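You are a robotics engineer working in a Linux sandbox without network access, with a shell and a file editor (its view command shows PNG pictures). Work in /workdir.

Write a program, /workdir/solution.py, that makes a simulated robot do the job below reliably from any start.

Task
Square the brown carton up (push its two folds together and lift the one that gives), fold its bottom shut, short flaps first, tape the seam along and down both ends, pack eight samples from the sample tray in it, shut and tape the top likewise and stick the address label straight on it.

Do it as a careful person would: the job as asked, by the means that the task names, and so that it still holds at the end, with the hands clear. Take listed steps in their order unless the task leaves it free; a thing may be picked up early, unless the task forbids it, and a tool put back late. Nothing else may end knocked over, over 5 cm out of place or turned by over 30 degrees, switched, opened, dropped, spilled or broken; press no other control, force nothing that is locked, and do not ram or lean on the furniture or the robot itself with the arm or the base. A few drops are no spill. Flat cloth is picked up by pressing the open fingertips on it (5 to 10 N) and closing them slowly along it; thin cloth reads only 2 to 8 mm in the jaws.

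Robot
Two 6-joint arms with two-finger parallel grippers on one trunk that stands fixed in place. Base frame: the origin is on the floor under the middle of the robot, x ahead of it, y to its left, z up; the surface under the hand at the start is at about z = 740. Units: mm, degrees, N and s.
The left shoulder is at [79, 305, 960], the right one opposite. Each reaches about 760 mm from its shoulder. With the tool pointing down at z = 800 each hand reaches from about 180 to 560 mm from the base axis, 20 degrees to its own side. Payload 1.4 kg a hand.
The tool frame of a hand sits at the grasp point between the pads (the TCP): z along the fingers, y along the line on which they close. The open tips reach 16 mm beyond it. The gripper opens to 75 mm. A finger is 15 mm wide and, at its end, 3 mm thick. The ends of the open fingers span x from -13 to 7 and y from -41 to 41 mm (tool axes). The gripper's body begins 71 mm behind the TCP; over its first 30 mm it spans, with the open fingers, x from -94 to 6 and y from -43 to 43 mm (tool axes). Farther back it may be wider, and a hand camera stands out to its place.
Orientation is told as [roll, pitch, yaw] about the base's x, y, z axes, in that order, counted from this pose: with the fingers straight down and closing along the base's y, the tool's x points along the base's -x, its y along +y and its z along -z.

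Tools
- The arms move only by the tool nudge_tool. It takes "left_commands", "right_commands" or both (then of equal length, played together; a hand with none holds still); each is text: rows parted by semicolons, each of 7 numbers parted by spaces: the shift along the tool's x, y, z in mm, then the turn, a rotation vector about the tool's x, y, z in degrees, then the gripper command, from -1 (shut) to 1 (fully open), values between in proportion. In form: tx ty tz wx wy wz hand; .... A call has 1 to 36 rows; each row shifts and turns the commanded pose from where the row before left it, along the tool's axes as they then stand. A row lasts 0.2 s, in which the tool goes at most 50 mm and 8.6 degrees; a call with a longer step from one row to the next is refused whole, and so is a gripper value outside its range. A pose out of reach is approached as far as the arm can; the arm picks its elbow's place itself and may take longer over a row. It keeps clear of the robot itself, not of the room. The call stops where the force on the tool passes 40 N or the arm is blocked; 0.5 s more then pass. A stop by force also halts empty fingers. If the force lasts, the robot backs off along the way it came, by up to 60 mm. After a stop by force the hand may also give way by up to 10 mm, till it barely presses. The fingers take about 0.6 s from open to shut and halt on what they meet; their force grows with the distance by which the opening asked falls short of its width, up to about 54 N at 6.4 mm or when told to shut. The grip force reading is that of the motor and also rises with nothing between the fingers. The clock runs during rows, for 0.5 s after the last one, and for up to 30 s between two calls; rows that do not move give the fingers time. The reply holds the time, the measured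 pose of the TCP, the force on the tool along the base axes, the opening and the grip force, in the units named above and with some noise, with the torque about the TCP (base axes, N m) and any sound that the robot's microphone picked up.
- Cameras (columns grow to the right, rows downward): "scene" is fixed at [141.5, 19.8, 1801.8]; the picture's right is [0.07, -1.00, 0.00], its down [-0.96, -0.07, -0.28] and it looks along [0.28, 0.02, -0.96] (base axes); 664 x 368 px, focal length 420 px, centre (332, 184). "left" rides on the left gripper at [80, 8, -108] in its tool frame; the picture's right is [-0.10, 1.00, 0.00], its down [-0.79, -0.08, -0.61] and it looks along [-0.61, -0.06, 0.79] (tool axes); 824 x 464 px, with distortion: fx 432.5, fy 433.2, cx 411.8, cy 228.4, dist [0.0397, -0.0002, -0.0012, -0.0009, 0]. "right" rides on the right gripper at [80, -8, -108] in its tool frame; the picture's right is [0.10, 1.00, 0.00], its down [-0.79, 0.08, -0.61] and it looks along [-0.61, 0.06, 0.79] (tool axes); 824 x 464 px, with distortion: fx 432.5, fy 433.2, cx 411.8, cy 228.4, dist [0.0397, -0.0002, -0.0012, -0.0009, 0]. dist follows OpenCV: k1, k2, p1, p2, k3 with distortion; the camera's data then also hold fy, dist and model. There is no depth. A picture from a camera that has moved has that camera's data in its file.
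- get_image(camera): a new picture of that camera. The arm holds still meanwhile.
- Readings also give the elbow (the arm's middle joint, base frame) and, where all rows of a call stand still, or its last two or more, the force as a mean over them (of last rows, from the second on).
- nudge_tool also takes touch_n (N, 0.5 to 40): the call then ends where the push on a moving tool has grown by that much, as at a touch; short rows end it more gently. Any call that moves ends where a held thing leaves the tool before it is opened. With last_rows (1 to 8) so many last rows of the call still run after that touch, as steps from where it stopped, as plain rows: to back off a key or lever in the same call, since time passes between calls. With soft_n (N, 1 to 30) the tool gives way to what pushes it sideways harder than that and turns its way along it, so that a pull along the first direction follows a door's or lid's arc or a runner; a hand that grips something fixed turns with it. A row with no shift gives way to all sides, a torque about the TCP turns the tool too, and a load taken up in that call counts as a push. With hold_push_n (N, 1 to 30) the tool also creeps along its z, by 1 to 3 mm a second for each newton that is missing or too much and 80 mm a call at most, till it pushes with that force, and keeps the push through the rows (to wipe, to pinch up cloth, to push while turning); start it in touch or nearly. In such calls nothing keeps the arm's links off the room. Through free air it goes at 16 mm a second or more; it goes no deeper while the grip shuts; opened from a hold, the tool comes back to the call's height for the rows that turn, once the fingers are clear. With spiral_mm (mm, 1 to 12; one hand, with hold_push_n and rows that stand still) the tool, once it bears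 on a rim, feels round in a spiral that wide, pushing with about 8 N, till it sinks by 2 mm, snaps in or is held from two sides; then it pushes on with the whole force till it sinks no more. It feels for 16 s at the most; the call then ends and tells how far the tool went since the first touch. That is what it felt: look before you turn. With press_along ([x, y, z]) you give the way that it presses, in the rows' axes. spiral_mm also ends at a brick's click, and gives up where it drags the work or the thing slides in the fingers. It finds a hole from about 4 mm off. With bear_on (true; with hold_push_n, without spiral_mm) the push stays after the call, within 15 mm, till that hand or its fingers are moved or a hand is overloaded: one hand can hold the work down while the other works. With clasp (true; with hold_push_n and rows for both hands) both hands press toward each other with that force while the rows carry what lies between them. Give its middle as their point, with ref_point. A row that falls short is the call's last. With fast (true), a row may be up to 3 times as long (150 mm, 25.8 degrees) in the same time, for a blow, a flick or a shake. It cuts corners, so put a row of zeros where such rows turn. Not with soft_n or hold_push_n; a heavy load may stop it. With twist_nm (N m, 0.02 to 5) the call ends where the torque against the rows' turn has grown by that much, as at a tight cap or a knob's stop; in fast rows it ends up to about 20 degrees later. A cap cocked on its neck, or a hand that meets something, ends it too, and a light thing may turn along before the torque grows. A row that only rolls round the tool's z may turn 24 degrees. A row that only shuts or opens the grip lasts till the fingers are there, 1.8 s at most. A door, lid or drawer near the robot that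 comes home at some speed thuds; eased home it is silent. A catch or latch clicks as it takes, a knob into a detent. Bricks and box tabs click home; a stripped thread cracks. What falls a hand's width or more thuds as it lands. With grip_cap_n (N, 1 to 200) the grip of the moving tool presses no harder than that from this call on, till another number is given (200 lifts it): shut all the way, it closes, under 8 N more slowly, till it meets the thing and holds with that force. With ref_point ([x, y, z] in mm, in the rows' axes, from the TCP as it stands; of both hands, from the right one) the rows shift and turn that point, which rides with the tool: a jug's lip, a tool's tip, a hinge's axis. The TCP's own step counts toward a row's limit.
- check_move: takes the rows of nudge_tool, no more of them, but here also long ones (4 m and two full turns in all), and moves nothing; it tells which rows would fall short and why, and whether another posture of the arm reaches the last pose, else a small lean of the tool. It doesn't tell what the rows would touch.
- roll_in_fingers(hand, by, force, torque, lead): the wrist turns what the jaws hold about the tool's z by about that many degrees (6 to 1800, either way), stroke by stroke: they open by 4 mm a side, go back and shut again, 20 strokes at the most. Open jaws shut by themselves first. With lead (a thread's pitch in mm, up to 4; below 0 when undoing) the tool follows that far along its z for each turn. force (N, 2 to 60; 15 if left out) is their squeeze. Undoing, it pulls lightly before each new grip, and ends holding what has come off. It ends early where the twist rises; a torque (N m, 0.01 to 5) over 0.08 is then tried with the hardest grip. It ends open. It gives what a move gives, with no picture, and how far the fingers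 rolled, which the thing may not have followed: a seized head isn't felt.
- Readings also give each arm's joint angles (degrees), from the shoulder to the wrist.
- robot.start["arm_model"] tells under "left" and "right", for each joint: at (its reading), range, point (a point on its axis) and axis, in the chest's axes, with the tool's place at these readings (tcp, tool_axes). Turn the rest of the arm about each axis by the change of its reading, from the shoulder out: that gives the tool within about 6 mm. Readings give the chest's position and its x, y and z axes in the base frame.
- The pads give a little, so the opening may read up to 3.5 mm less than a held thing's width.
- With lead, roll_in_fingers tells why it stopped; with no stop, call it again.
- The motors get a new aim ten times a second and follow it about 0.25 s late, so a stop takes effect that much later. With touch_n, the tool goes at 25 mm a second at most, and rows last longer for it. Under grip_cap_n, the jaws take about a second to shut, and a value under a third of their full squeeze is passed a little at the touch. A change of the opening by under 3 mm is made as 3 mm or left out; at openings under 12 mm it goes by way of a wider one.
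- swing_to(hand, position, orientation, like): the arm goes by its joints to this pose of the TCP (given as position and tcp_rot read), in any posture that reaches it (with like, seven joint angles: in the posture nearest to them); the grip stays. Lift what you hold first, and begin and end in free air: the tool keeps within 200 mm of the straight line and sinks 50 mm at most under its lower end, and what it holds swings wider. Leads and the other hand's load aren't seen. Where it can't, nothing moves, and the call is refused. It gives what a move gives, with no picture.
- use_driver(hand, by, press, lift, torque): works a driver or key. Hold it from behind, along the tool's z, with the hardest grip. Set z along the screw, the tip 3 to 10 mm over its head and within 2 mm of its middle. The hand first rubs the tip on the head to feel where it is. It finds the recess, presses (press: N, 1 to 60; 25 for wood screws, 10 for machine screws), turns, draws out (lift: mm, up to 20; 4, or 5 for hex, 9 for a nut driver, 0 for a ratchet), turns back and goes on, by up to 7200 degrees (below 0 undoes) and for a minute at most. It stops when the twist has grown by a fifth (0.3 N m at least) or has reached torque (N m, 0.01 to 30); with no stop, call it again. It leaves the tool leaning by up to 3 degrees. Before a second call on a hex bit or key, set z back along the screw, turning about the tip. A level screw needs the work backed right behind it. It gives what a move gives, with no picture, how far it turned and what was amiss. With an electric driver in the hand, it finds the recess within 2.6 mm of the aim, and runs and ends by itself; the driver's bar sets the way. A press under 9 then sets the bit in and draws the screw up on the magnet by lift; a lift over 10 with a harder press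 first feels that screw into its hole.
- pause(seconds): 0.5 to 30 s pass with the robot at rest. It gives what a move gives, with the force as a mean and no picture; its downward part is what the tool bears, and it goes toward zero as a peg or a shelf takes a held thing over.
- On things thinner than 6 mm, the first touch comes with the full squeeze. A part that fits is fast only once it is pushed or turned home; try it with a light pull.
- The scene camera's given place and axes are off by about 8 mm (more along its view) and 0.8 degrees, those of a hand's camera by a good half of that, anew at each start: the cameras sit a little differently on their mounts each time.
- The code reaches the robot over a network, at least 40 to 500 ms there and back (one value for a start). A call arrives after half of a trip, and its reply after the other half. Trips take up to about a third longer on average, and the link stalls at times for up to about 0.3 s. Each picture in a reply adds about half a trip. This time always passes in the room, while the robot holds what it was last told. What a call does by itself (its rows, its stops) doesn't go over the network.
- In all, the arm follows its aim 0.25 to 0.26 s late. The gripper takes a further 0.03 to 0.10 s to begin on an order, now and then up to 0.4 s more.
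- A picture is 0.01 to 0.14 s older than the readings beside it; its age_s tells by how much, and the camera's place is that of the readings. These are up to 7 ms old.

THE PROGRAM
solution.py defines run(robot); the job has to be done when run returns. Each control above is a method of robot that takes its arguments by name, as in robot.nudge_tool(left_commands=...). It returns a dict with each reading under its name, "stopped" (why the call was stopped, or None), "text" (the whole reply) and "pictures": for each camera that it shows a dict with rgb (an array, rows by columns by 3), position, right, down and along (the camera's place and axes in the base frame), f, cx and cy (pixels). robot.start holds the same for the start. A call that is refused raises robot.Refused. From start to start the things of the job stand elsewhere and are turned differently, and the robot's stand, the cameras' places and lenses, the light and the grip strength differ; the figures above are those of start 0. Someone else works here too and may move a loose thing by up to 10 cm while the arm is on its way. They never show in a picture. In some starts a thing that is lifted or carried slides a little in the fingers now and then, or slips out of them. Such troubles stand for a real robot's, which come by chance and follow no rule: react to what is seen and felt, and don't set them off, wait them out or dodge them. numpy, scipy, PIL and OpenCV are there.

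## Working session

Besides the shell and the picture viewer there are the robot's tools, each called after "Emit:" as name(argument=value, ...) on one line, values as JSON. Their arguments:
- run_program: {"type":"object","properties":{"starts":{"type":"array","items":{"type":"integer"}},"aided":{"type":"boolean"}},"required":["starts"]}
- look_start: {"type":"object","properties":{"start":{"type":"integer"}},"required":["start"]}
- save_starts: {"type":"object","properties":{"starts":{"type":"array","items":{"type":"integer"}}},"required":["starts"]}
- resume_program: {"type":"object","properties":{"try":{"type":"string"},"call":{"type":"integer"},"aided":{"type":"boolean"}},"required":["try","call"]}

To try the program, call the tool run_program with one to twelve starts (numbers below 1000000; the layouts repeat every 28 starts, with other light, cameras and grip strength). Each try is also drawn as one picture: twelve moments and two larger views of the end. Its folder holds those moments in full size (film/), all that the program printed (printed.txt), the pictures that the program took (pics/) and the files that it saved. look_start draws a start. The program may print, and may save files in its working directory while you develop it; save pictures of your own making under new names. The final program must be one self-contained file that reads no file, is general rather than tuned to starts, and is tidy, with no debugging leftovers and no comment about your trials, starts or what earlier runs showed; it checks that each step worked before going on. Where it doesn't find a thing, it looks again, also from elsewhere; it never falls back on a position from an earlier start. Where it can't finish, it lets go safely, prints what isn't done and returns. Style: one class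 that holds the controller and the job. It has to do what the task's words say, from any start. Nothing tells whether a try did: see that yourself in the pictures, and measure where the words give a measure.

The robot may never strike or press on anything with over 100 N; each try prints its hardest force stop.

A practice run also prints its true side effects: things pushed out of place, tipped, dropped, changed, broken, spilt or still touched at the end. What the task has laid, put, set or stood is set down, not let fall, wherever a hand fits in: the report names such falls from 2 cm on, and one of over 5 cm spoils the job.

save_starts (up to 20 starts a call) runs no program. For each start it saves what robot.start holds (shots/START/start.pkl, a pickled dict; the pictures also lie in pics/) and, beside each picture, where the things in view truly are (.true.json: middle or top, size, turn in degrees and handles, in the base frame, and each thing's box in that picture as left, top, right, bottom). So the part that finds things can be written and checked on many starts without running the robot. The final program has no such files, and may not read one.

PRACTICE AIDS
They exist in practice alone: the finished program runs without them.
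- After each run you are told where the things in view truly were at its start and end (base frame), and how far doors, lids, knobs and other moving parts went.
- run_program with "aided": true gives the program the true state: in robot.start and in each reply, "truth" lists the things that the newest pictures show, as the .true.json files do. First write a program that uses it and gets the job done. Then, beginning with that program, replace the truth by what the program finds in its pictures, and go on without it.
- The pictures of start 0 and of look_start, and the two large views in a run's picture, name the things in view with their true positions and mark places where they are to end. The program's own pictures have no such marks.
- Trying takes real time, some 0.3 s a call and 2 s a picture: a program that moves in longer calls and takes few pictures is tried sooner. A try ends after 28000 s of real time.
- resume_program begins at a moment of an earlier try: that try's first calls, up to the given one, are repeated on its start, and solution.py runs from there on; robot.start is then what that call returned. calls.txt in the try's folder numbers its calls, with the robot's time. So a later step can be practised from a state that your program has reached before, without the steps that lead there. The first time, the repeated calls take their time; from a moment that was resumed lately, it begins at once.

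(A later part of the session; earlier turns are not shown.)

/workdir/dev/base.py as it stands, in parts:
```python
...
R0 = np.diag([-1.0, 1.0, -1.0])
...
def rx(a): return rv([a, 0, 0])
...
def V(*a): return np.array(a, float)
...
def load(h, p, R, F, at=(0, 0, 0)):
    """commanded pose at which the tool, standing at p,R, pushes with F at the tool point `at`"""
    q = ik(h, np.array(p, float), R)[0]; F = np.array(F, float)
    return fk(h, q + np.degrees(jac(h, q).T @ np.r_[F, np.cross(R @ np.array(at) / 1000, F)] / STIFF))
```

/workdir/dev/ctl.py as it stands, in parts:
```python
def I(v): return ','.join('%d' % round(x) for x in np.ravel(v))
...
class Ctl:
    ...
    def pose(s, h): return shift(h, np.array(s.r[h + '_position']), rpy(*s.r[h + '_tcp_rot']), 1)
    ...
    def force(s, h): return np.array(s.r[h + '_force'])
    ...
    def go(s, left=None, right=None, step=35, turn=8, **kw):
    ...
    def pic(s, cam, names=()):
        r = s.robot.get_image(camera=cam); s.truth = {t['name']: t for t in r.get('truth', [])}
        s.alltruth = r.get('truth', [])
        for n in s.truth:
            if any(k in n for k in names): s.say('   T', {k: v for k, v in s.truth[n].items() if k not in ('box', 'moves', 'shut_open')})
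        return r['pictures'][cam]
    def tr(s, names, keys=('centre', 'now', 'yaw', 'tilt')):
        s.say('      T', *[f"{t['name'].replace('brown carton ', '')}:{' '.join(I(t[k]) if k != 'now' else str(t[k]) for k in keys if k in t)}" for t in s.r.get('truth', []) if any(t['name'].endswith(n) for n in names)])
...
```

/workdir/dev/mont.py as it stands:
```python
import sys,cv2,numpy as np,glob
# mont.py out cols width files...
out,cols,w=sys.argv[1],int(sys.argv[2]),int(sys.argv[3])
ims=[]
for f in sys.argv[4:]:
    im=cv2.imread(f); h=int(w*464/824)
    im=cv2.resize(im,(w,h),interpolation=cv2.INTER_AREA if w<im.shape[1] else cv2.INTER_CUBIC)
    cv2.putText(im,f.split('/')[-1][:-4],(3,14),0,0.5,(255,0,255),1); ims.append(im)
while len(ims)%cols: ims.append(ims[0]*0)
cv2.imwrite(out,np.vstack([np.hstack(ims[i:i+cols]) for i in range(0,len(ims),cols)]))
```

```bash
cd /workdir && ls -R dev | head -50 && ls runs | tail -20
```

```text
dev:
base.py
cal1.py
cal2.py
ctl.py
e1.py
e2.py
e3.py
e4.py
mont.py
show.sh
003_start2
004_start0
005_start0
006_start0
007_start6
008_start6
009_start6
010_start6
011_start2
011_start22
011_start25
012_start25
013_start25
```

```bash
cd /workdir && cat dev/base.py dev/ctl.py dev/e3.py dev/show.sh
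```

```text
import numpy as np, cv2, time, pickle
from scipy.spatial.transform import Rotation as Rot
np.set_printoptions(precision=1, suppress=True, linewidth=170)
R0 = np.diag([-1.0, 1.0, -1.0])
def rv(v): return Rot.from_rotvec(np.asarray(v, float), degrees=True).as_matrix()
def logr(R): return Rot.from_matrix(R).as_rotvec(degrees=True)
def rx(a): return rv([a, 0, 0])
def ry(a): return rv([0, a, 0])
def rz(a): return rv([0, 0, a])
def rpy(r, p, y): return rz(y) @ ry(p) @ rx(r) @ R0
def torpy(R): return Rot.from_matrix(R @ R0.T).as_euler('xyz', degrees=True)
def unit(v):
    v = np.asarray(v, float); return v / np.linalg.norm(v)
def V(*a): return np.array(a, float)
def frame(z, x=None, y=None):
    z = unit(z)
    if x is not None:
        x = np.asarray(x, float); x = unit(x - z * (x @ z)); y = np.cross(z, x)
    else:
        y = np.asarray(y, float); y = unit(y - z * (y @ z)); x = np.cross(y, z)
    return np.column_stack([x, y, z])
IDX = [0, 1, 3, 4, 5, 6]
LIM = np.array([[-148, 173], [-88, 118], [2, 175], [-88, 88], [2, 178], [-118, 118.]])
UP, FORE, BEND = 264.0, np.hypot(245, 60), np.degrees(np.arctan2(60, 245))
def fk(h, q, full=False):
    s = 1 if h == 'right' else -1
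    A = rz(s * q[0]); sh = V(60, -300 * s, 960) + A @ V(20, 0, 0)
    el = sh + A @ ry(q[1]) @ V(0, 0, UP); p4 = el + A @ ry(q[1] + q[2] - 90) @ V(245, 0, 60)
    B = A @ ry(q[1] + q[2] + q[3] - 180); w = p4 + B @ V(0, 0, -74)
    R = B @ rx(-s * (q[4] - 90)) @ rz(-s * q[5]) @ R0
    p = w + R @ V(44, 0, 166.3)
    return (p, R, [sh, el, p4, w], B) if full else (p, R)
def ik(h, p, R):
    s = 1 if h == 'right' else -1
    w = p - R @ V(44, 0, 166.3) - V(60, -300 * s, 960)
    a = np.arctan2(w[1], w[0]); c, n = np.cos(a), np.sin(a)
    M = np.array([[c, n, 0], [-n, c, 0], [0, 0, 1]]) @ R @ R0
    pitch = np.arctan2(M[0, 2], M[2, 2]); lean = -np.arcsin(np.clip(M[1, 2], -1, 1)); spin = np.arctan2(M[1, 0], M[1, 1])
    r, z = np.hypot(w[0], w[1]) - 20 + 74 * np.sin(pitch), w[2] + 74 * np.cos(pitch)
    d = np.hypot(r, z)
    e = np.arccos(np.clip((d * d - UP * UP - FORE * FORE) / (2 * UP * FORE), -1, 1))
    q2 = np.degrees(np.arctan2(r, z) - np.arctan2(FORE * np.sin(e), UP + FORE * np.cos(e)))
    q3 = np.degrees(e) + BEND
    q = V(s * np.degrees(a), q2, q3, np.degrees(pitch) + 180 - q2 - q3, 90 - s * np.degrees(lean), -s * np.degrees(spin))
    return q, min((q - LIM[:, 0]).min(), (LIM[:, 1] - q).min(), (UP + FORE - d - 2) * 0.7)
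def jac(h, q):
    p, R = fk(h, q); J = np.zeros((6, 6))
    for i in range(6):
        p1, R1 = fk(h, q + 0.01 * np.eye(6)[i])
        J[:, i] = np.r_[(p1 - p) / 1000 / np.radians(0.01), logr(R1 @ R.T) / 0.01]
    return J
STIFF = V(300, 300, 300, 14, 12.5, 12)
def load(h, p, R, F, at=(0, 0, 0)):
    """commanded pose at which the tool, standing at p,R, pushes with F at the tool point `at`"""
    q = ik(h, np.array(p, float), R)[0]; F = np.array(F, float)
    return fk(h, q + np.degrees(jac(h, q).T @ np.r_[F, np.cross(R @ np.array(at) / 1000, F)] / STIFF))
def I(v): return ','.join('%d' % round(x) for x in np.ravel(v))
OFF = {'left': V(-0.79,0.53,-0.61,1.11,-1.17,1.73), 'right': V(-1.69,0.72,0,1.29,-3.44,-1.69)}
def shift(h, p, R, sign): return fk(h, ik(h, p, R)[0] + sign * OFF[h])
class Ctl:
    def __init__(s, robot):
        s.robot = robot; st = robot.start
        if 'left_position' not in st: st = robot.pause(seconds=0.5)
        s.r = st
        s.kin = ('left', 'right')
        s.cmd = {h: s.pose(h) for h in s.kin}
        s.g = {h: float(np.clip(st[h + '_grip_width'] / 37.5 - 1, -1, 1)) if st[h + '_grip_force'] < 8 else -1 for h in s.kin}
        s.log = open('log.txt', 'w'); s.shots = []
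    def say(s, *a): print(*a, file=s.log); s.log.flush()
    def pose(s, h): return shift(h, np.array(s.r[h + '_position']), rpy(*s.r[h + '_tcp_rot']), 1)
    def q(s, h): return np.array(s.r[h + '_joint angles'])[IDX]
    def force(s, h): return np.array(s.r[h + '_force'])
    def play(s, paths, **kw):
        n = max(len(v) for v in paths.values())
        paths = {h: v + [v[-1]] * (n - len(v)) for h, v in paths.items()}
        for h, v in paths.items():
            for i, (p, R, g) in enumerate(v):
                q, m = ik(h, p, R)
                if m < -0.5: raise RuntimeError(f'UNREACH {h} {i}/{len(v)} {p} {torpy(R)} {q} {m:.1f}')
        fine = {h: [] for h in paths}
        for i in range(n):
            prev = {h: v[i - 1] if i else (*s.cmd[h], s.g[h]) for h, v in paths.items()}
            m = max(int(max(np.linalg.norm(v[i][0] - prev[h][0]) / 47, np.linalg.norm(logr(prev[h][1].T @ v[i][1])) / 8.2)) + 1 for h, v in paths.items())
            for h, v in paths.items(): fine[h] += s.line(prev[h], v[i], m)
        paths = fine; n = max(len(v) for v in paths.values())
        for a in range(0, n, 36):
            args = {}
            for h, v in paths.items():
                p0, Ra = shift(h, *s.cmd[h], -1); rows = []
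                for p, R, g in v[a:a + 36]:
                    s.cmd[h] = (p, R); p, R = shift(h, p, R, -1)
                    rows.append(' '.join('%.3f' % x for x in np.r_[Ra.T @ (p - p0), logr(Ra.T @ R), g])); p0, Ra = p, R
                args[h + '_commands'] = '; '.join(rows); s.g[h] = g
            s.r = r = s.robot.nudge_tool(**args, **kw)
            s.shots.append(({h: s.cmd[h] for h in s.kin}, {k: v for k, v in r.items() if k != 'pictures'})); pickle.dump(s.shots, open('data.pkl', 'wb'))
            extra = [l for l in r['text'].split('\n') if not l.startswith(('left', 'right', 'chest', 'time', 'stops so far'))]
            for h in paths:
                pp, RR = s.pose(h); p, R = s.cmd[h]
                s.say('%.0f' % r['time'], h[0], I(pp), I(torpy(RR)), 'e', I(pp - p), I(logr(RR @ R.T)), 'F', I(s.force(h)), 'w%.0f' % r[h + '_grip_width'], (r['stopped'] or '')[:90], *[x for x in extra if not x.startswith('stopped')])
            if r['stopped'] or kw.get('hold_push_n') or kw.get('soft_n'):
                for h in paths: s.cmd[h] = s.pose(h)
            if r['stopped']: return r
        return r
    def line(s, a, b, n):
        (p0, Ra, g0), (p1, Rb, g1) = a, b; w = logr(Ra.T @ Rb)
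        return [(p0 + (p1 - p0) * t, Ra @ rv(w * t), g1) for t in np.arange(1, n + 1) / n]
    def go(s, left=None, right=None, step=35, turn=8, **kw):
        way = {h: (w if isinstance(w, list) else [w]) for h, w in (('left', left), ('right', right)) if w is not None}
        cur = {h: (*s.cmd[h], s.g[h]) for h in way}; paths = {h: [] for h in way}
        for k in range(max(len(w) for w in way.values())):
            nxt = {}
            for h, w in way.items():
                t = tuple(w[min(k, len(w) - 1)]) + (None, None)
                nxt[h] = tuple(c if x is None else (np.array(x, float) if i < 2 else x) for i, (c, x) in enumerate(zip(cur[h], t)))
            n = max(int(max(np.linalg.norm(nxt[h][0] - cur[h][0]) / step, np.linalg.norm(logr(cur[h][1].T @ nxt[h][1])) / turn)) + 1 for h in way)
            for h in way: paths[h] += s.line(cur[h], nxt[h], n)
            cur = nxt
        return s.play(paths, **kw)
    def jpath(s, h, p, R, g=None):
        qa, qb = ik(h, *s.cmd[h])[0], ik(h, np.array(p, float), R)[0]
        n = int(np.abs(qb - qa).max() / 7) + 1
        return [(*fk(h, qa + (qb - qa) * t), s.g[h] if g is None else g) for t in np.arange(1, n + 1) / n]
    def jgo(s, **w): return s.play({h: s.jpath(h, *a) for h, a in w.items()})
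    def mv(s, h, p=None, R=None, g=None, **kw): return s.go(**{h: (p, R, g)}, **kw)
    def pic(s, cam, names=()):
        r = s.robot.get_image(camera=cam); s.truth = {t['name']: t for t in r.get('truth', [])}
        s.alltruth = r.get('truth', [])
        for n in s.truth:
            if any(k in n for k in names): s.say('   T', {k: v for k, v in s.truth[n].items() if k not in ('box', 'moves', 'shut_open')})
        return r['pictures'][cam]
    def tr(s, names, keys=('centre', 'now', 'yaw', 'tilt')):
        s.say('      T', *[f"{t['name'].replace('brown carton ', '')}:{' '.join(I(t[k]) if k != 'now' else str(t[k]) for k in keys if k in t)}" for t in s.r.get('truth', []) if any(t['name'].endswith(n) for n in names)])
    def view(s, h, target, R, dist, up=22):
        c = V(80, 8 if h == 'left' else -8, -108); a = np.radians(38 - up)
        d = V(-np.sin(a), 0, np.cos(a))
        return np.array(target) - R @ (c + d * dist), R
def run(robot):
    c = Ctl(robot)
    tip = V(-2, 0, 16); dz = {'left': 0, 'right': -3.7}
    def H(h, y, z, a, F=0, x=400):
        s = -1 if h == 'left' else 1
        R = rx(s * a) @ R0; t = V(-2, 4 * s, 12 if h == 'left' else 9)
        return load(h, V(x, y, z + dz[h]) - R @ t, R, V(0, s * F, 0), t) + (-1,)
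    def L(*a): return H('left', *a)
    def Rr(*a): return H('right', *a)
    def ang(): return max([2] + [t['now'] for t in c.r['truth'] if t['name'].endswith('left wall')])
    c.go(left=L(122, 860, 8), right=Rr(-273, 860, 8))
    c.go(left=L(122, 744, 8), right=Rr(-273, 748, 8)); c.pic('scene')
    c.go(left=L(111, 744, 8), right=Rr(-263, 748, 8), step=5)
    c.go(left=L(111, 742, 8, 10), right=Rr(-263, 746, 8, 10), step=10)
    F = 27
    for al, ar in ((8, 8), (20, 8), (32, 8), (32, 20), (32, 32), (32, 10), (32, -10), (32, -25), (15, -25), (-5, -25), (-25, -25), (-25, 0), (-25, 30), (0, 30), (30, 30), (0, 0)):
        c.go(left=L(114, 748, al, F), right=Rr(-266, 760, ar, F), step=7, turn=3); c.say(al, ar); c.tr(['left wall', 'back wall'])
        if ang() > 6 or c.r['stopped'] or abs(c.force('left')[1]) < 8 or abs(c.force('right')[1]) < 8: break
    c.pic('right'); c.pic('left'); c.pic('scene')
#!/bin/bash
# show.sh [cols] [width] [run]: log + montage of pictures of the last run
d=${3:-$(ls -d /workdir/runs/*/ | sort | tail -1)}
echo $d; cut -c1-${W:-190} $d/log.txt | tail -${N:-60}
python3 /workdir/dev/mont.py /workdir/tmp/a.png ${1:-3} ${2:-500} $(ls $d/pics/*.png | sort | grep -v '/000_' | tail -${P:-12})
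```

Emit:
look_start(start=25)

```text
time: 0.0
left_position: [320.3, 281.6, 961.5]
left_tcp_rot: [-0.4, -0.1, -0.2]
left_force: [-0.1, 0.1, 0.1]
left_torque: [0.01, 0.01, 0.0]
left_grip_width: 75.0
left_grip_force: 0.1
left_joint angles: [3.3, 7.1, 0.0, 101.2, 71.5, 89.6, 3.0]
left_elbow: [113.0, 297.0, 1222.2]
right_position: [271.9, -24.9, 961.8]
right_tcp_rot: [0.4, 0.0, 0.4]
right_force: [-0.5, 0.2, 0.3]
right_torque: [-0.03, 0.01, -0.01]
right_grip_width: 75.0
right_grip_force: 0.2
right_joint angles: [47.0, 22.8, 0.0, 81.2, 75.6, 89.7, 46.6]
right_elbow: [143.0, -211.2, 1203.2]
chest position: [-0.1, 0.2, 960.1]
chest axes: [[1.0, 0.0004, 0.0], [-0.0004, 1.0, 0.0], [0.0, 0.0, 1.0]]
pictures: runs/014_start25/pics/000_scene.png, runs/014_start25/pics/000_right.png, runs/014_start25/pics/000_left.png
```

View /workdir/runs/014_start25/pics/000_scene.png

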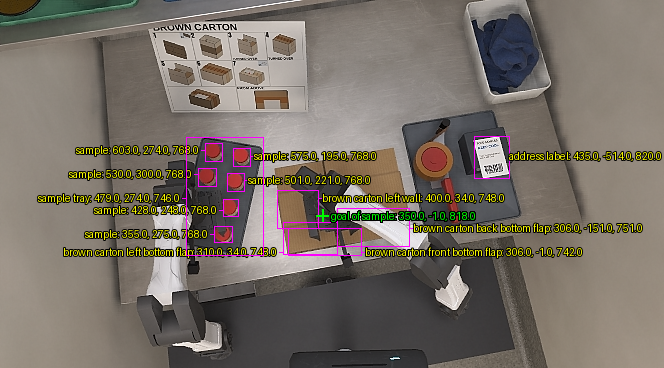

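```bash
cd /workdir && python3 -c "
import json
t=json.load(open('shots/25/pics/000_scene.true.json'))
for x in (t if isinstance(t,list) else t.get('things',t)):
    print(x)
"
```

```text
{'name': 'brown carton', 'centre': [400.0, -1.0, 742.0], 'size': [220.0, 111.0, 4.0], 'yaw': -90.0, 'tilt': 0, 'foot_top_z': [740.0, 743.0]}
{'name': 'sample', 'centre': [501.0, 221.0, 768.0], 'size': [45.0, 45.0, 46.0], 'yaw': 72.0, 'tilt': 0, 'foot_top_z': [745.0, 791.0], 'box': [227, 173, 244, 191]}
{'name': 'brown carton inside', 'top': [350.0, -1.0, 818.0], 'size': [208.0, 138.0], 'yaw': -90.0}
{'name': 'sample', 'centre': [457.0, 327.0, 768.0], 'size': [45.0, 45.0, 46.0], 'yaw': 68.0, 'tilt': 0, 'foot_top_z': [745.0, 791.0]}
{'name': 'sample', 'centre': [383.0, 354.0, 768.0], 'size': [45.0, 45.0, 46.0], 'yaw': 82.0, 'tilt': 0, 'foot_top_z': [745.0, 791.0]}
{'name': 'sample', 'centre': [575.0, 195.0, 768.0], 'size': [45.0, 45.0, 46.0], 'yaw': 58.0, 'tilt': 0, 'foot_top_z': [745.0, 791.0], 'box': [233, 148, 250, 166]}
{'name': 'sample', 'centre': [355.0, 275.0, 768.0], 'size': [45.0, 45.0, 46.0], 'yaw': 75.0, 'tilt': 0, 'foot_top_z': [745.0, 791.0], 'box': [214, 226, 232, 242]}
{'name': 'sample', 'centre': [428.0, 248.0, 768.0], 'size': [45.0, 45.0, 46.0], 'yaw': 61.0, 'tilt': 0, 'foot_top_z': [745.0, 791.0], 'box': [223, 199, 238, 216]}
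{'name': 'sample', 'centre': [530.0, 300.0, 768.0], 'size': [45.0, 45.0, 46.0], 'yaw': 79.0, 'tilt': 0, 'foot_top_z': [745.0, 791.0], 'box': [198, 168, 216, 186]}
{'name': 'sample', 'centre': [603.0, 274.0, 768.0], 'size': [45.0, 45.0, 46.0], 'yaw': 65.0, 'tilt': 0, 'foot_top_z': [745.0, 791.0], 'box': [205, 143, 222, 161]}
{'name': 'address label', 'centre': [435.0, -514.0, 820.0], 'size': [76.0, 114.0, 0.0], 'yaw': -90.0, 'tilt': 0, 'foot_top_z': [819.0, 821.0], 'box': [474, 136, 509, 178]}
{'name': 'brown carton front bottom flap', 'centre': [306.0, -1.0, 742.0], 'handles': [[276.0, 35.0, 742.0]], 'moves': 'turns', 'axis': [0.0, 1.0, 0.0], 'pivot': [344.0, -1.0, 742.0], 'now': 0.0, 'shut_open': [90.0, 0.0], 'box': [288, 228, 361, 255]}
{'name': 'brown carton left bottom flap', 'centre': [310.0, 34.0, 748.0], 'handles': [[280.0, 10.0, 749.0]], 'moves': 'turns', 'axis': [0.0, -1.0, 0.03], 'pivot': [348.0, 34.0, 748.0], 'now': 0.0, 'shut_open': [90.0, 0.0], 'box': [283, 222, 337, 254]}
{'name': 'brown carton back bottom flap', 'centre': [306.0, -151.0, 751.0], 'handles': [[276.0, -186.0, 751.0]], 'moves': 'turns', 'axis': [0.0, -1.0, 0.0], 'pivot': [344.0, -151.0, 751.0], 'now': 0.0, 'shut_open': [90.0, 0.0], 'box': [337, 208, 409, 246]}
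{'name': 'brown carton left wall', 'centre': [400.0, 34.0, 748.0], 'moves': 'turns', 'axis': [-1.0, 0.0, 0.0], 'pivot': [400.0, -41.0, 749.0], 'now': 2.0, 'shut_open': [90.0, 0.0], 'box': [277, 190, 318, 228]}
{'name': 'sample tray', 'centre': [479.0, 274.0, 746.0], 'size': [190.0, 330.0, 12.0], 'yaw': 70.0, 'tilt': 0, 'foot_top_z': [740.0, 752.0], 'box': [186, 137, 263, 255]}
```

```bash
cd /workdir && cat > dev/e5.py <<'EOF'
def run(robot):
    c = Ctl(robot)
    dz = {'left': 0, 'right': -3.7}
    def H(h, y, z, a, F=0, x=400):
        s = -1 if h == 'left' else 1
        R = rx(s * a) @ R0; t = V(-2, 4 * s, 12)
        return load(h, V(x, y, z + dz[h]) - R @ t, R, V(0, s * F, 0), t) + (-1,)
    def L(*a): return H('left', *a)
    def Rr(*a): return H('right', *a)
    def ang(): return max([2] + [t['now'] for t in c.r['truth'] if t['name'].endswith('left wall')])
    a = 15
    c.go(left=L(122, 860, a), right=Rr(-273, 860, a))
    c.go(left=L(122, 744, a), right=Rr(-273, 744, a)); c.pic('scene')
    c.go(left=L(111, 744, a), right=Rr(-263, 744, a), step=5)
    c.go(left=L(111, 742, a, 10), right=Rr(-263, 742, a, 10), step=10)
    F = 22
    for z in (742, 755, 770, 785, 800, 815):
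        c.go(left=L(112, z, a, F), right=Rr(-264, 742, a, F), step=7, turn=3); c.tr(['left wall', 'back wall'])
        if ang() > 14 or c.r['stopped'] or abs(c.force('left')[1]) < 6 or abs(c.force('right')[1]) < 6: break
    c.pic('right'); c.pic('left'); c.pic('scene')
EOF
cat dev/base.py dev/ctl.py dev/e5.py > solution.py
```

```text
(no output)
```

Emit:
run_program(starts=[25], aided=true)

```text
start 25: the program ran to its end; ended at 16 s after 14 calls; force stops 0; side effects: fs carton is still touched; fs carton back is still touched; picture: runs/015_start25/film.png
truly, at the start (base frame, mm): brown carton middle [400.0, -1.0, 742.0], turned -90.0 degrees; sample middle [501.0, 221.0, 768.0], turned 72.0 degrees; brown carton inside top [350.0, -1.0, 818.0], turned -90.0 degrees; sample middle [457.0, 327.0, 768.0], turned 68.0 degrees; sample middle [383.0, 354.0, 768.0], turned 82.0 degrees; sample middle [575.0, 195.0, 768.0], turned 58.0 degrees; sample middle [355.0, 275.0, 768.0], turned 75.0 degrees; sample middle [428.0, 248.0, 768.0], turned 61.0 degrees; sample middle [530.0, 300.0, 768.0], turned 79.0 degrees; sample middle [603.0, 274.0, 768.0], turned 65.0 degrees; address label middle [435.0, -514.0, 820.0], turned -90.0 degrees; brown carton front bottom flap middle [306.0, -1.0, 742.0], turned to 0.0 degrees (shut 90.0, open 0.0); brown carton left bottom flap middle [310.0, 34.0, 748.0], turned to 0.0 degrees (shut 90.0, open 0.0); brown carton back bottom flap middle [306.0, -151.0, 751.0], turned to 0.0 degrees (shut 90.0, open 0.0); brown carton left wall middle [400.0, 34.0, 748.0], turned to 2.0 degrees (shut 90.0, open 0.0); sample tray middle [479.0, 274.0, 746.0], turned 70.0 degrees
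truly, at the end (base frame, mm): brown carton middle [400.0, -4.0, 794.0], turned -90.0 degrees; sample middle [501.0, 221.0, 768.0], turned 72.0 degrees; brown carton inside top [350.0, -20.0, 869.0], turned -90.0 degrees; sample middle [457.0, 327.0, 768.0], turned 68.0 degrees; sample middle [575.0, 195.0, 768.0], turned 58.0 degrees; sample middle [428.0, 248.0, 768.0], turned 61.0 degrees; sample middle [530.0, 300.0, 768.0], turned 79.0 degrees; sample middle [603.0, 274.0, 768.0], turned 65.0 degrees; address label middle [435.0, -514.0, 820.0], turned -90.0 degrees; brown carton right wall middle [400.0, -186.0, 759.0], turned to 2.0 degrees (shut 90.0, open 0.0); brown carton left wall middle [400.0, 29.0, 808.0], turned to 2.0 degrees (shut 90.0, open 0.0); red tape gun middle [426.0, -368.0, 774.0], turned 0.0 degrees; brown carton back wall middle [400.0, -153.0, 773.0], turned to 178.0 degrees (shut 90.0, open 0.0); brown carton left top flap middle [490.0, 29.0, 808.0], turned to 0.0 degrees (shut 90.0, open 0.0); brown carton left bottom flap middle [310.0, 29.0, 808.0], turned to 0.0 degrees (shut 90.0, open 0.0); brown carton back top flap middle [494.0, -153.0, 773.0], turned to 0.0 degrees (shut 90.0, open 0.0)
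truly, parts that move: brown carton front bottom flap turns from 90 (shut) to 0 (open) degrees: 0 at the start, 0 to 0 on the way, 0 at the end; brown carton left bottom flap turns from 90 (shut) to 0 (open) degrees: 0 at the start, 0 to 0 on the way, 0 at the end; brown carton back bottom flap turns from 90 (shut) to 0 (open) degrees: 0 at the start, 0 to 0 on the way, 0 at the end; brown carton left wall turns from 90 (shut) to 0 (open) degrees: 2 at the start, 2 to 2 on the way, 2 at the end; brown carton back wall turns from 90 (shut) to 0 (open) degrees: 178 at the start, 178 to 178 on the way, 178 at the end; brown carton left top flap turns from 90 (shut) to 0 (open) degrees: 0 at the start, 0 to 0 on the way, 0 at the end; brown carton right wall turns from 90 (shut) to 0 (open) degrees: 2 at the start, 2 to 2 on the way, 2 at the end; brown carton back top flap turns from 90 (shut) to 0 (open) degrees: 0 at the start, 0 to 0 on the way, 0 at the end
```

```bash
cd /workdir && N=24 dev/show.sh 2 660
```

```text
/workdir/runs/015_start25/
4 l 399,130,756 -15,0,0 e 1,1,2 0,0,0 F -1,-1,1 w0 
4 r 398,-274,756 16,0,0 e 0,6,5 1,0,0 F 0,3,6 w0 
6 l 397,122,756 -14,0,0 e -1,4,1 1,0,0 F 0,2,3 w0 
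6 r 398,-270,752 15,0,0 e 0,0,1 0,0,0 F -1,-1,1 w0 
7 l 400,111,756 -17,-1,0 e -4,22,-6 6,0,0 F 2,8,4 w0 
7 r 398,-263,752 17,0,0 e 1,-20,-5 -6,-1,1 F 2,-7,4 w0 
9 l 400,108,757 -18,0,0 e -7,50,-21 15,0,0 F 0,18,3 w0 
9 r 397,-260,752 18,0,0 e 3,-47,-18 -14,-2,3 F -1,-18,3 w0 
      T left wall:401,35,749 2.0 back wall:400,-150,751 178.0
10 l 401,108,767 -18,0,0 e -6,49,-24 15,0,0 F 0,19,-2 w0 
10 r 397,-260,752 18,0,0 e 3,-47,-18 -14,-2,3 F -2,-18,2 w0 
      T left wall:400,35,756 2.0 back wall:400,-150,753 178.0
11 l 400,108,783 -18,-1,0 e -6,49,-24 15,0,0 F 1,18,0 w0 
11 r 397,-260,752 18,0,0 e 3,-47,-18 -14,-2,3 F -1,-18,2 w0 
      T left wall:400,34,768 2.0 back wall:400,-150,758 178.0
13 l 401,107,798 -18,-1,0 e -5,48,-23 15,0,0 F 1,18,0 w0 
13 r 397,-260,752 18,0,0 e 3,-47,-18 -14,-2,3 F 0,-17,2 w0 
      T left wall:401,33,781 2.0 back wall:400,-151,763 178.0
14 l 400,105,815 -18,-1,0 e -6,46,-21 14,0,0 F 2,15,1 w0 
14 r 397,-260,752 18,0,0 e 3,-47,-18 -14,-2,3 F -1,-18,2 w0 
      T left wall:400,31,794 2.0 back wall:400,-152,768 178.0
16 l 400,103,831 -19,0,0 e -6,44,-20 13,0,0 F -2,18,2 w0 
16 r 397,-260,752 18,0,0 e 3,-47,-18 -14,-2,3 F -1,-18,2 w0 
      T left wall:400,29,807 2.0 back wall:400,-153,773 178.0
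```

```bash
cd /workdir; cut -c1-170 runs/012_start25/log.txt | tail -42
```

```text
{'l': np.float64(0.08196847020474252), 'r': np.float64(-3.7737359491073903)}
TRIAL 741 755
12 l 398,117,757 -8,0,0 e 0,0,1 0,0,0 F -2,1,1 w0 
12 r 397,-271,752 8,0,0 e -1,-2,-1 0,0,0 F -1,0,0 w0 
14 l 400,109,759 -10,0,0 e -5,23,-5 7,0,-1 F -2,8,0 w0 
14 r 398,-262,754 10,0,0 e 0,-22,-5 -6,0,1 F 0,-8,-1 w0 
16 l 400,106,759 -11,0,0 e -10,51,-17 15,1,-1 F 0,15,0 w0 
16 r 399,-260,767 11,0,0 e 2,-47,-15 -14,-1,3 F 1,-16,-2 w0 
      T brown carton:400,-1,745 -90 2 left wall:400,35,751 2.0 back wall:400,-150,760 178.0
18 l 401,103,760 -11,-1,-1 e -11,76,-32 22,0,0 F -3,27,-2 w0 
18 r 399,-257,769 11,0,0 e 4,-70,-26 -21,-3,4 F 1,-26,1 w0 
      T brown carton:401,-1,746 -90 2 left wall:401,35,751 2.0 back wall:401,-150,762 178.0
19 l 399,112,759 -9,0,-2 e -14,100,-44 30,0,-1 F 1,-1,0 w0 stopped in row 3 (right hand): the arm was blocked (hand on something outside); the comman
19 r 398,-264,767 9,0,2 e 3,-91,-36 -29,-4,6 F 1,0,0 w0 stopped in row 3 (right hand): the arm was blocked (hand on something outside); the comman
      T brown carton:401,0,742 -90 0 left wall:401,35,748 2.0 back wall:400,-150,751 178.0
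20 l 405,85,764 -17,-1,1 e 1,-7,2 -2,0,1 F 2,0,0 w0 
20 r 400,-238,762 17,0,-2 e 2,8,3 3,0,-1 F 0,0,2 w0 
TRIAL 765 742
22 l 400,106,758 -11,0,1 e 2,-11,2 -3,0,1 F 1,0,0 w0 
22 r 399,-247,760 15,0,-2 e 1,23,7 7,0,-2 F -1,2,7 w0 
24 l 405,83,764 -17,-1,1 e 0,-2,0 -1,0,1 F -2,3,0 w0 
24 r 399,-238,761 17,1,-2 e 1,2,2 1,0,-1 F -1,-4,5 w0 
26 l 403,75,792 -20,0,1 e -6,19,-8 5,1,0 F -1,9,-1 w0 
26 r 398,-206,772 27,2,-3 e 1,7,3 3,0,-1 F -2,0,0 w0 
      T brown carton:400,-36,763 -91 6 back wall:398,-186,757 178.0 left wall:400,-1,773 2.0
28 l 400,71,795 -22,1,1 e -12,44,-20 12,2,1 F -5,19,0 w0 
28 r 398,-180,786 35,3,-3 e 2,7,4 3,0,-1 F -1,-1,1 w0 
      T brown carton:397,-37,765 -90 6 back wall:397,-187,758 178.0 left wall:397,-3,775 2.0
29 l 402,49,805 -28,1,1 e -10,37,-22 10,2,1 F -1,15,0 w0 
29 r 396,-167,795 40,4,-4 e 1,6,4 2,0,-1 F 2,-1,-1 w0 
      T brown carton:399,-60,772 -90 8 back wall:399,-210,761 178.0 left wall:400,-26,783 2.0
30 l 404,33,816 -34,1,1 e -7,33,-21 9,2,2 F -4,17,1 w0 
30 r 397,-156,804 44,5,-4 e 3,5,4 2,0,-1 F 2,-2,0 w0 
      T brown carton:402,-75,772 -90 14 back wall:402,-226,772 167.5 left wall:402,-44,801 12.5
35 l 401,100,763 -13,0,1 e 2,-11,4 -4,0,1 F 0,0,1 w0 
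35 r 402,-162,893 13,0,-1 e 3,3,4 3,0,-1 F 0,0,-2 w0 
      T brown carton:404,-72,742 -90 0 left wall:404,-37,748 2.0 back wall:402,-222,751 178.0
37 l 401,100,763 -13,0,1 e 2,-11,3 -4,0,1 F 0,0,1 w0 
37 r 403,-112,907 13,-1,-1 e 4,1,9 3,0,-1 F -2,-2,-1 w0 
      T brown carton:404,-72,742 -90 0 left wall:404,-37,748 2.0 back wall:402,-222,751 178.0
39 r 402,-212,931 12,0,-2 e 3,1,3 3,0,-2 F 1,0,-1 w0 
   T {'name': 'brown carton left wall', 'centre': [404.0, -37.0, 748.0], 'axis': [-1.0, 0.01, 0.0], 'pivot': [403.0, -112.0, 749.0], 'now': 2.0}
```

View /workdir/tmp/a.png

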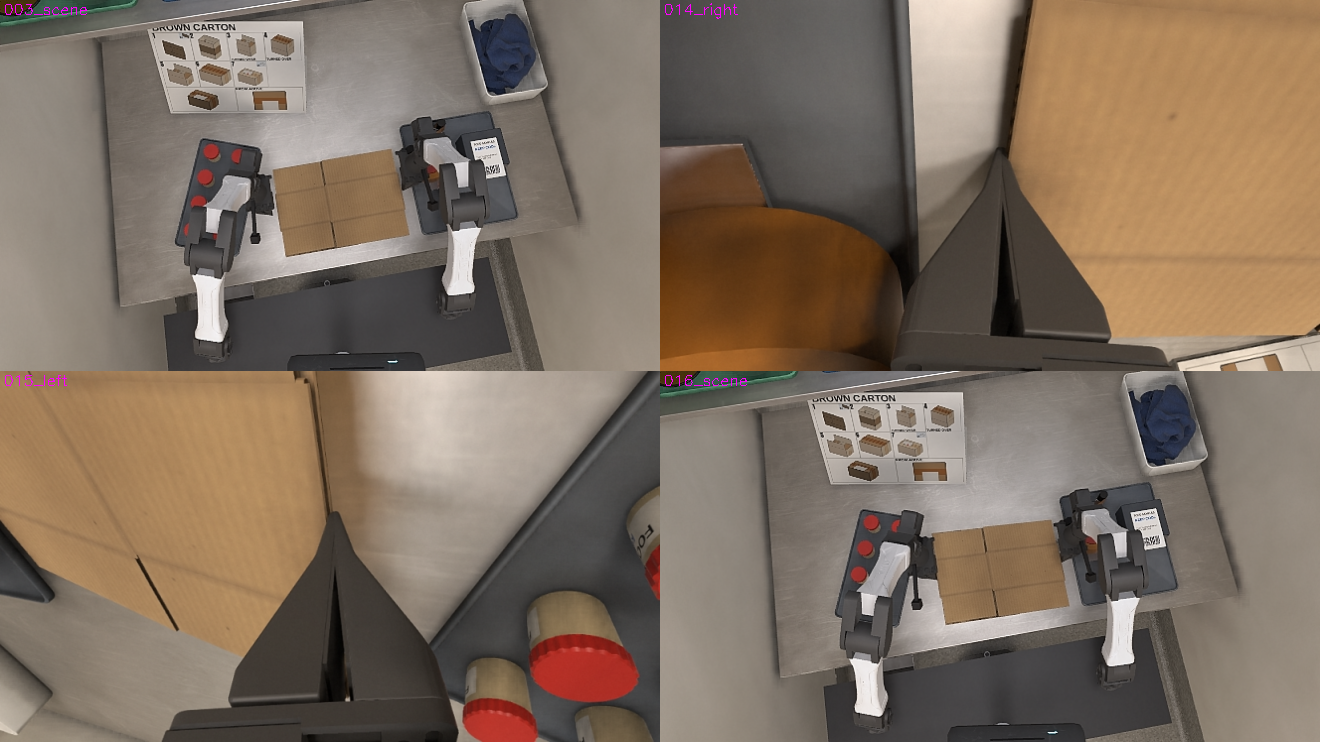

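```bash
cd /workdir && cat > dev/e5.py <<'EOF'
def run(robot):
    c = Ctl(robot)
    dz = {'left': 0, 'right': -3.7}
    T = {'left': V(-2, -3, 16), 'right': V(-2, 3, 16)}
    def H(h, y, z, a, F=0, x=400):
        s = -1 if h == 'left' else 1
        R = rx(s * a) @ R0; t = T[h]
        return load(h, V(x, y, z + dz[h]) - R @ t, R, V(0, s * F, 0), t) + (-1,)
    def L(*a): return H('left', *a)
    def Rr(*a): return H('right', *a)
    def tip(h): p, R = c.pose(h); return p + R @ T[h]
    def wall(): return [t for t in c.r['truth'] if t['name'].endswith('left wall')][0]
    a = 20
    c.go(left=L(122, 860, a), right=Rr(-273, 860, a))
    c.go(left=L(122, 752, a), right=Rr(-273, 752, a)); c.pic('scene')
    z0 = {}
    for z in (746, 743, 741, 739, 737, 735):
        c.go(left=L(122, z, a), right=Rr(-273, z, a), step=2); c.say('   ', z, tip('left'), tip('right'))
    z0 = {h: tip(h)[2] - 2 for h in T}
    say = c.say; 
    for hl, hr in ((3.5, 8.7), (3.5, 10.5), (5, 10.5), (5, 8.7), (2, 8.7), (5, 12), (3.5, 7), (6.5, 10)):
        c.say = lambda *a: None
        y = wall()['centre'][1] + 75
        zl, zr = z0['left'] - dz['left'] + hl, z0['right'] - dz['right'] + hr
        c.go(left=L(y + 8, zl, a), right=Rr(y - 378, zr, a), step=10)
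        zl += z0['left'] + hl - tip('left')[2]; zr += z0['right'] + hr - tip('right')[2]
        c.go(left=L(y, zl, a, 2), right=Rr(y - 370, zr, a, 2), step=4)
        hh = [round(tip(h)[2] - z0[h], 1) for h in T]; out = []
        for F in (10, 18, 26):
            c.go(left=L(y, zl, a, F), right=Rr(y - 370, zr + F / 3, a, F), step=10); out.append((I(c.force('left')), I(wall()['centre']), wall()['now']))
            if wall()['now'] > 4: break
        c.say = say; say(hl, hr, hh, out)
        if wall()['now'] > 4 or abs(c.force('left')[1]) < 6 or abs(c.force('right')[1]) < 6: break
    c.pic('right'); c.pic('left'); c.pic('scene')
EOF
cat dev/base.py dev/ctl.py dev/e5.py > solution.py
```

```text
(no output)
```

Emit:
run_program(starts=[25], aided=true)

```text
start 25: the program ran to its end; ended at 19 s after 17 calls; force stops 0; side effects: none; picture: runs/016_start25/film.png
truly, at the start (base frame, mm): brown carton middle [400.0, -1.0, 742.0], turned -90.0 degrees; sample middle [501.0, 221.0, 768.0], turned 72.0 degrees; brown carton inside top [350.0, -1.0, 818.0], turned -90.0 degrees; sample middle [457.0, 327.0, 768.0], turned 68.0 degrees; sample middle [383.0, 354.0, 768.0], turned 82.0 degrees; sample middle [575.0, 195.0, 768.0], turned 58.0 degrees; sample middle [355.0, 275.0, 768.0], turned 75.0 degrees; sample middle [428.0, 248.0, 768.0], turned 61.0 degrees; sample middle [530.0, 300.0, 768.0], turned 79.0 degrees; sample middle [603.0, 274.0, 768.0], turned 65.0 degrees; address label middle [435.0, -514.0, 820.0], turned -90.0 degrees; brown carton front bottom flap middle [306.0, -1.0, 742.0], turned to 0.0 degrees (shut 90.0, open 0.0); brown carton left bottom flap middle [310.0, 34.0, 748.0], turned to 0.0 degrees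 (shut 90.0, open 0.0); brown carton back bottom flap middle [306.0, -151.0, 751.0], turned to 0.0 degrees (shut 90.0, open 0.0); brown carton left wall middle [400.0, 34.0, 748.0], turned to 2.0 degrees (shut 90.0, open 0.0); sample tray middle [479.0, 274.0, 746.0], turned 70.0 degrees
truly, at the end (base frame, mm): brown carton middle [401.0, -20.0, 742.0], turned -91.0 degrees; sample middle [501.0, 221.0, 768.0], turned 72.0 degrees; brown carton inside top [351.0, -19.0, 819.0], turned -91.0 degrees; sample middle [457.0, 327.0, 768.0], turned 68.0 degrees; sample middle [383.0, 354.0, 768.0], turned 82.0 degrees; sample middle [575.0, 195.0, 768.0], turned 58.0 degrees; sample middle [355.0, 275.0, 768.0], turned 75.0 degrees; sample middle [428.0, 248.0, 768.0], turned 61.0 degrees; sample middle [530.0, 300.0, 768.0], turned 79.0 degrees; sample middle [603.0, 274.0, 768.0], turned 65.0 degrees; address label middle [435.0, -514.0, 820.0], turned -90.0 degrees; brown carton left wall middle [401.0, 15.0, 748.0], turned to 2.0 degrees (shut 90.0, open 0.0); brown carton back wall middle [398.0, -170.0, 751.0], turned to 178.0 degrees (shut 90.0, open 0.0); brown carton left top flap middle [491.0, 14.0, 748.0], turned to 0.0 degrees (shut 90.0, open 0.0); brown carton right top flap middle [488.0, -206.0, 744.0], turned to 0.0 degrees (shut 90.0, open 0.0); brown carton left bottom flap middle [311.0, 17.0, 748.0], turned to 0.0 degrees (shut 90.0, open 0.0)
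truly, parts that move: brown carton front bottom flap turns from 90 (shut) to 0 (open) degrees: 0 at the start, 0 to 0 on the way, 0 at the end; brown carton left bottom flap turns from 90 (shut) to 0 (open) degrees: 0 at the start, 0 to 0 on the way, 0 at the end; brown carton back bottom flap turns from 90 (shut) to 0 (open) degrees: 0 at the start, 0 to 0 on the way, 0 at the end; brown carton left wall turns from 90 (shut) to 0 (open) degrees: 2 at the start, 2 to 2 on the way, 2 at the end; brown carton back wall turns from 90 (shut) to 0 (open) degrees: 178 at the start, 178 to 178 on the way, 178 at the end; brown carton left top flap turns from 90 (shut) to 0 (open) degrees: 0 at the start, 0 to 0 on the way, 0 at the end; brown carton back top flap turns from 90 (shut) to 0 (open) degrees: 0 at the start, 0 to 0 on the way, 0 at the end; brown carton right top flap turns from 90 (shut) to 0 (open) degrees: 0 at the start, 0 to 0 on the way, 0 at the end
```

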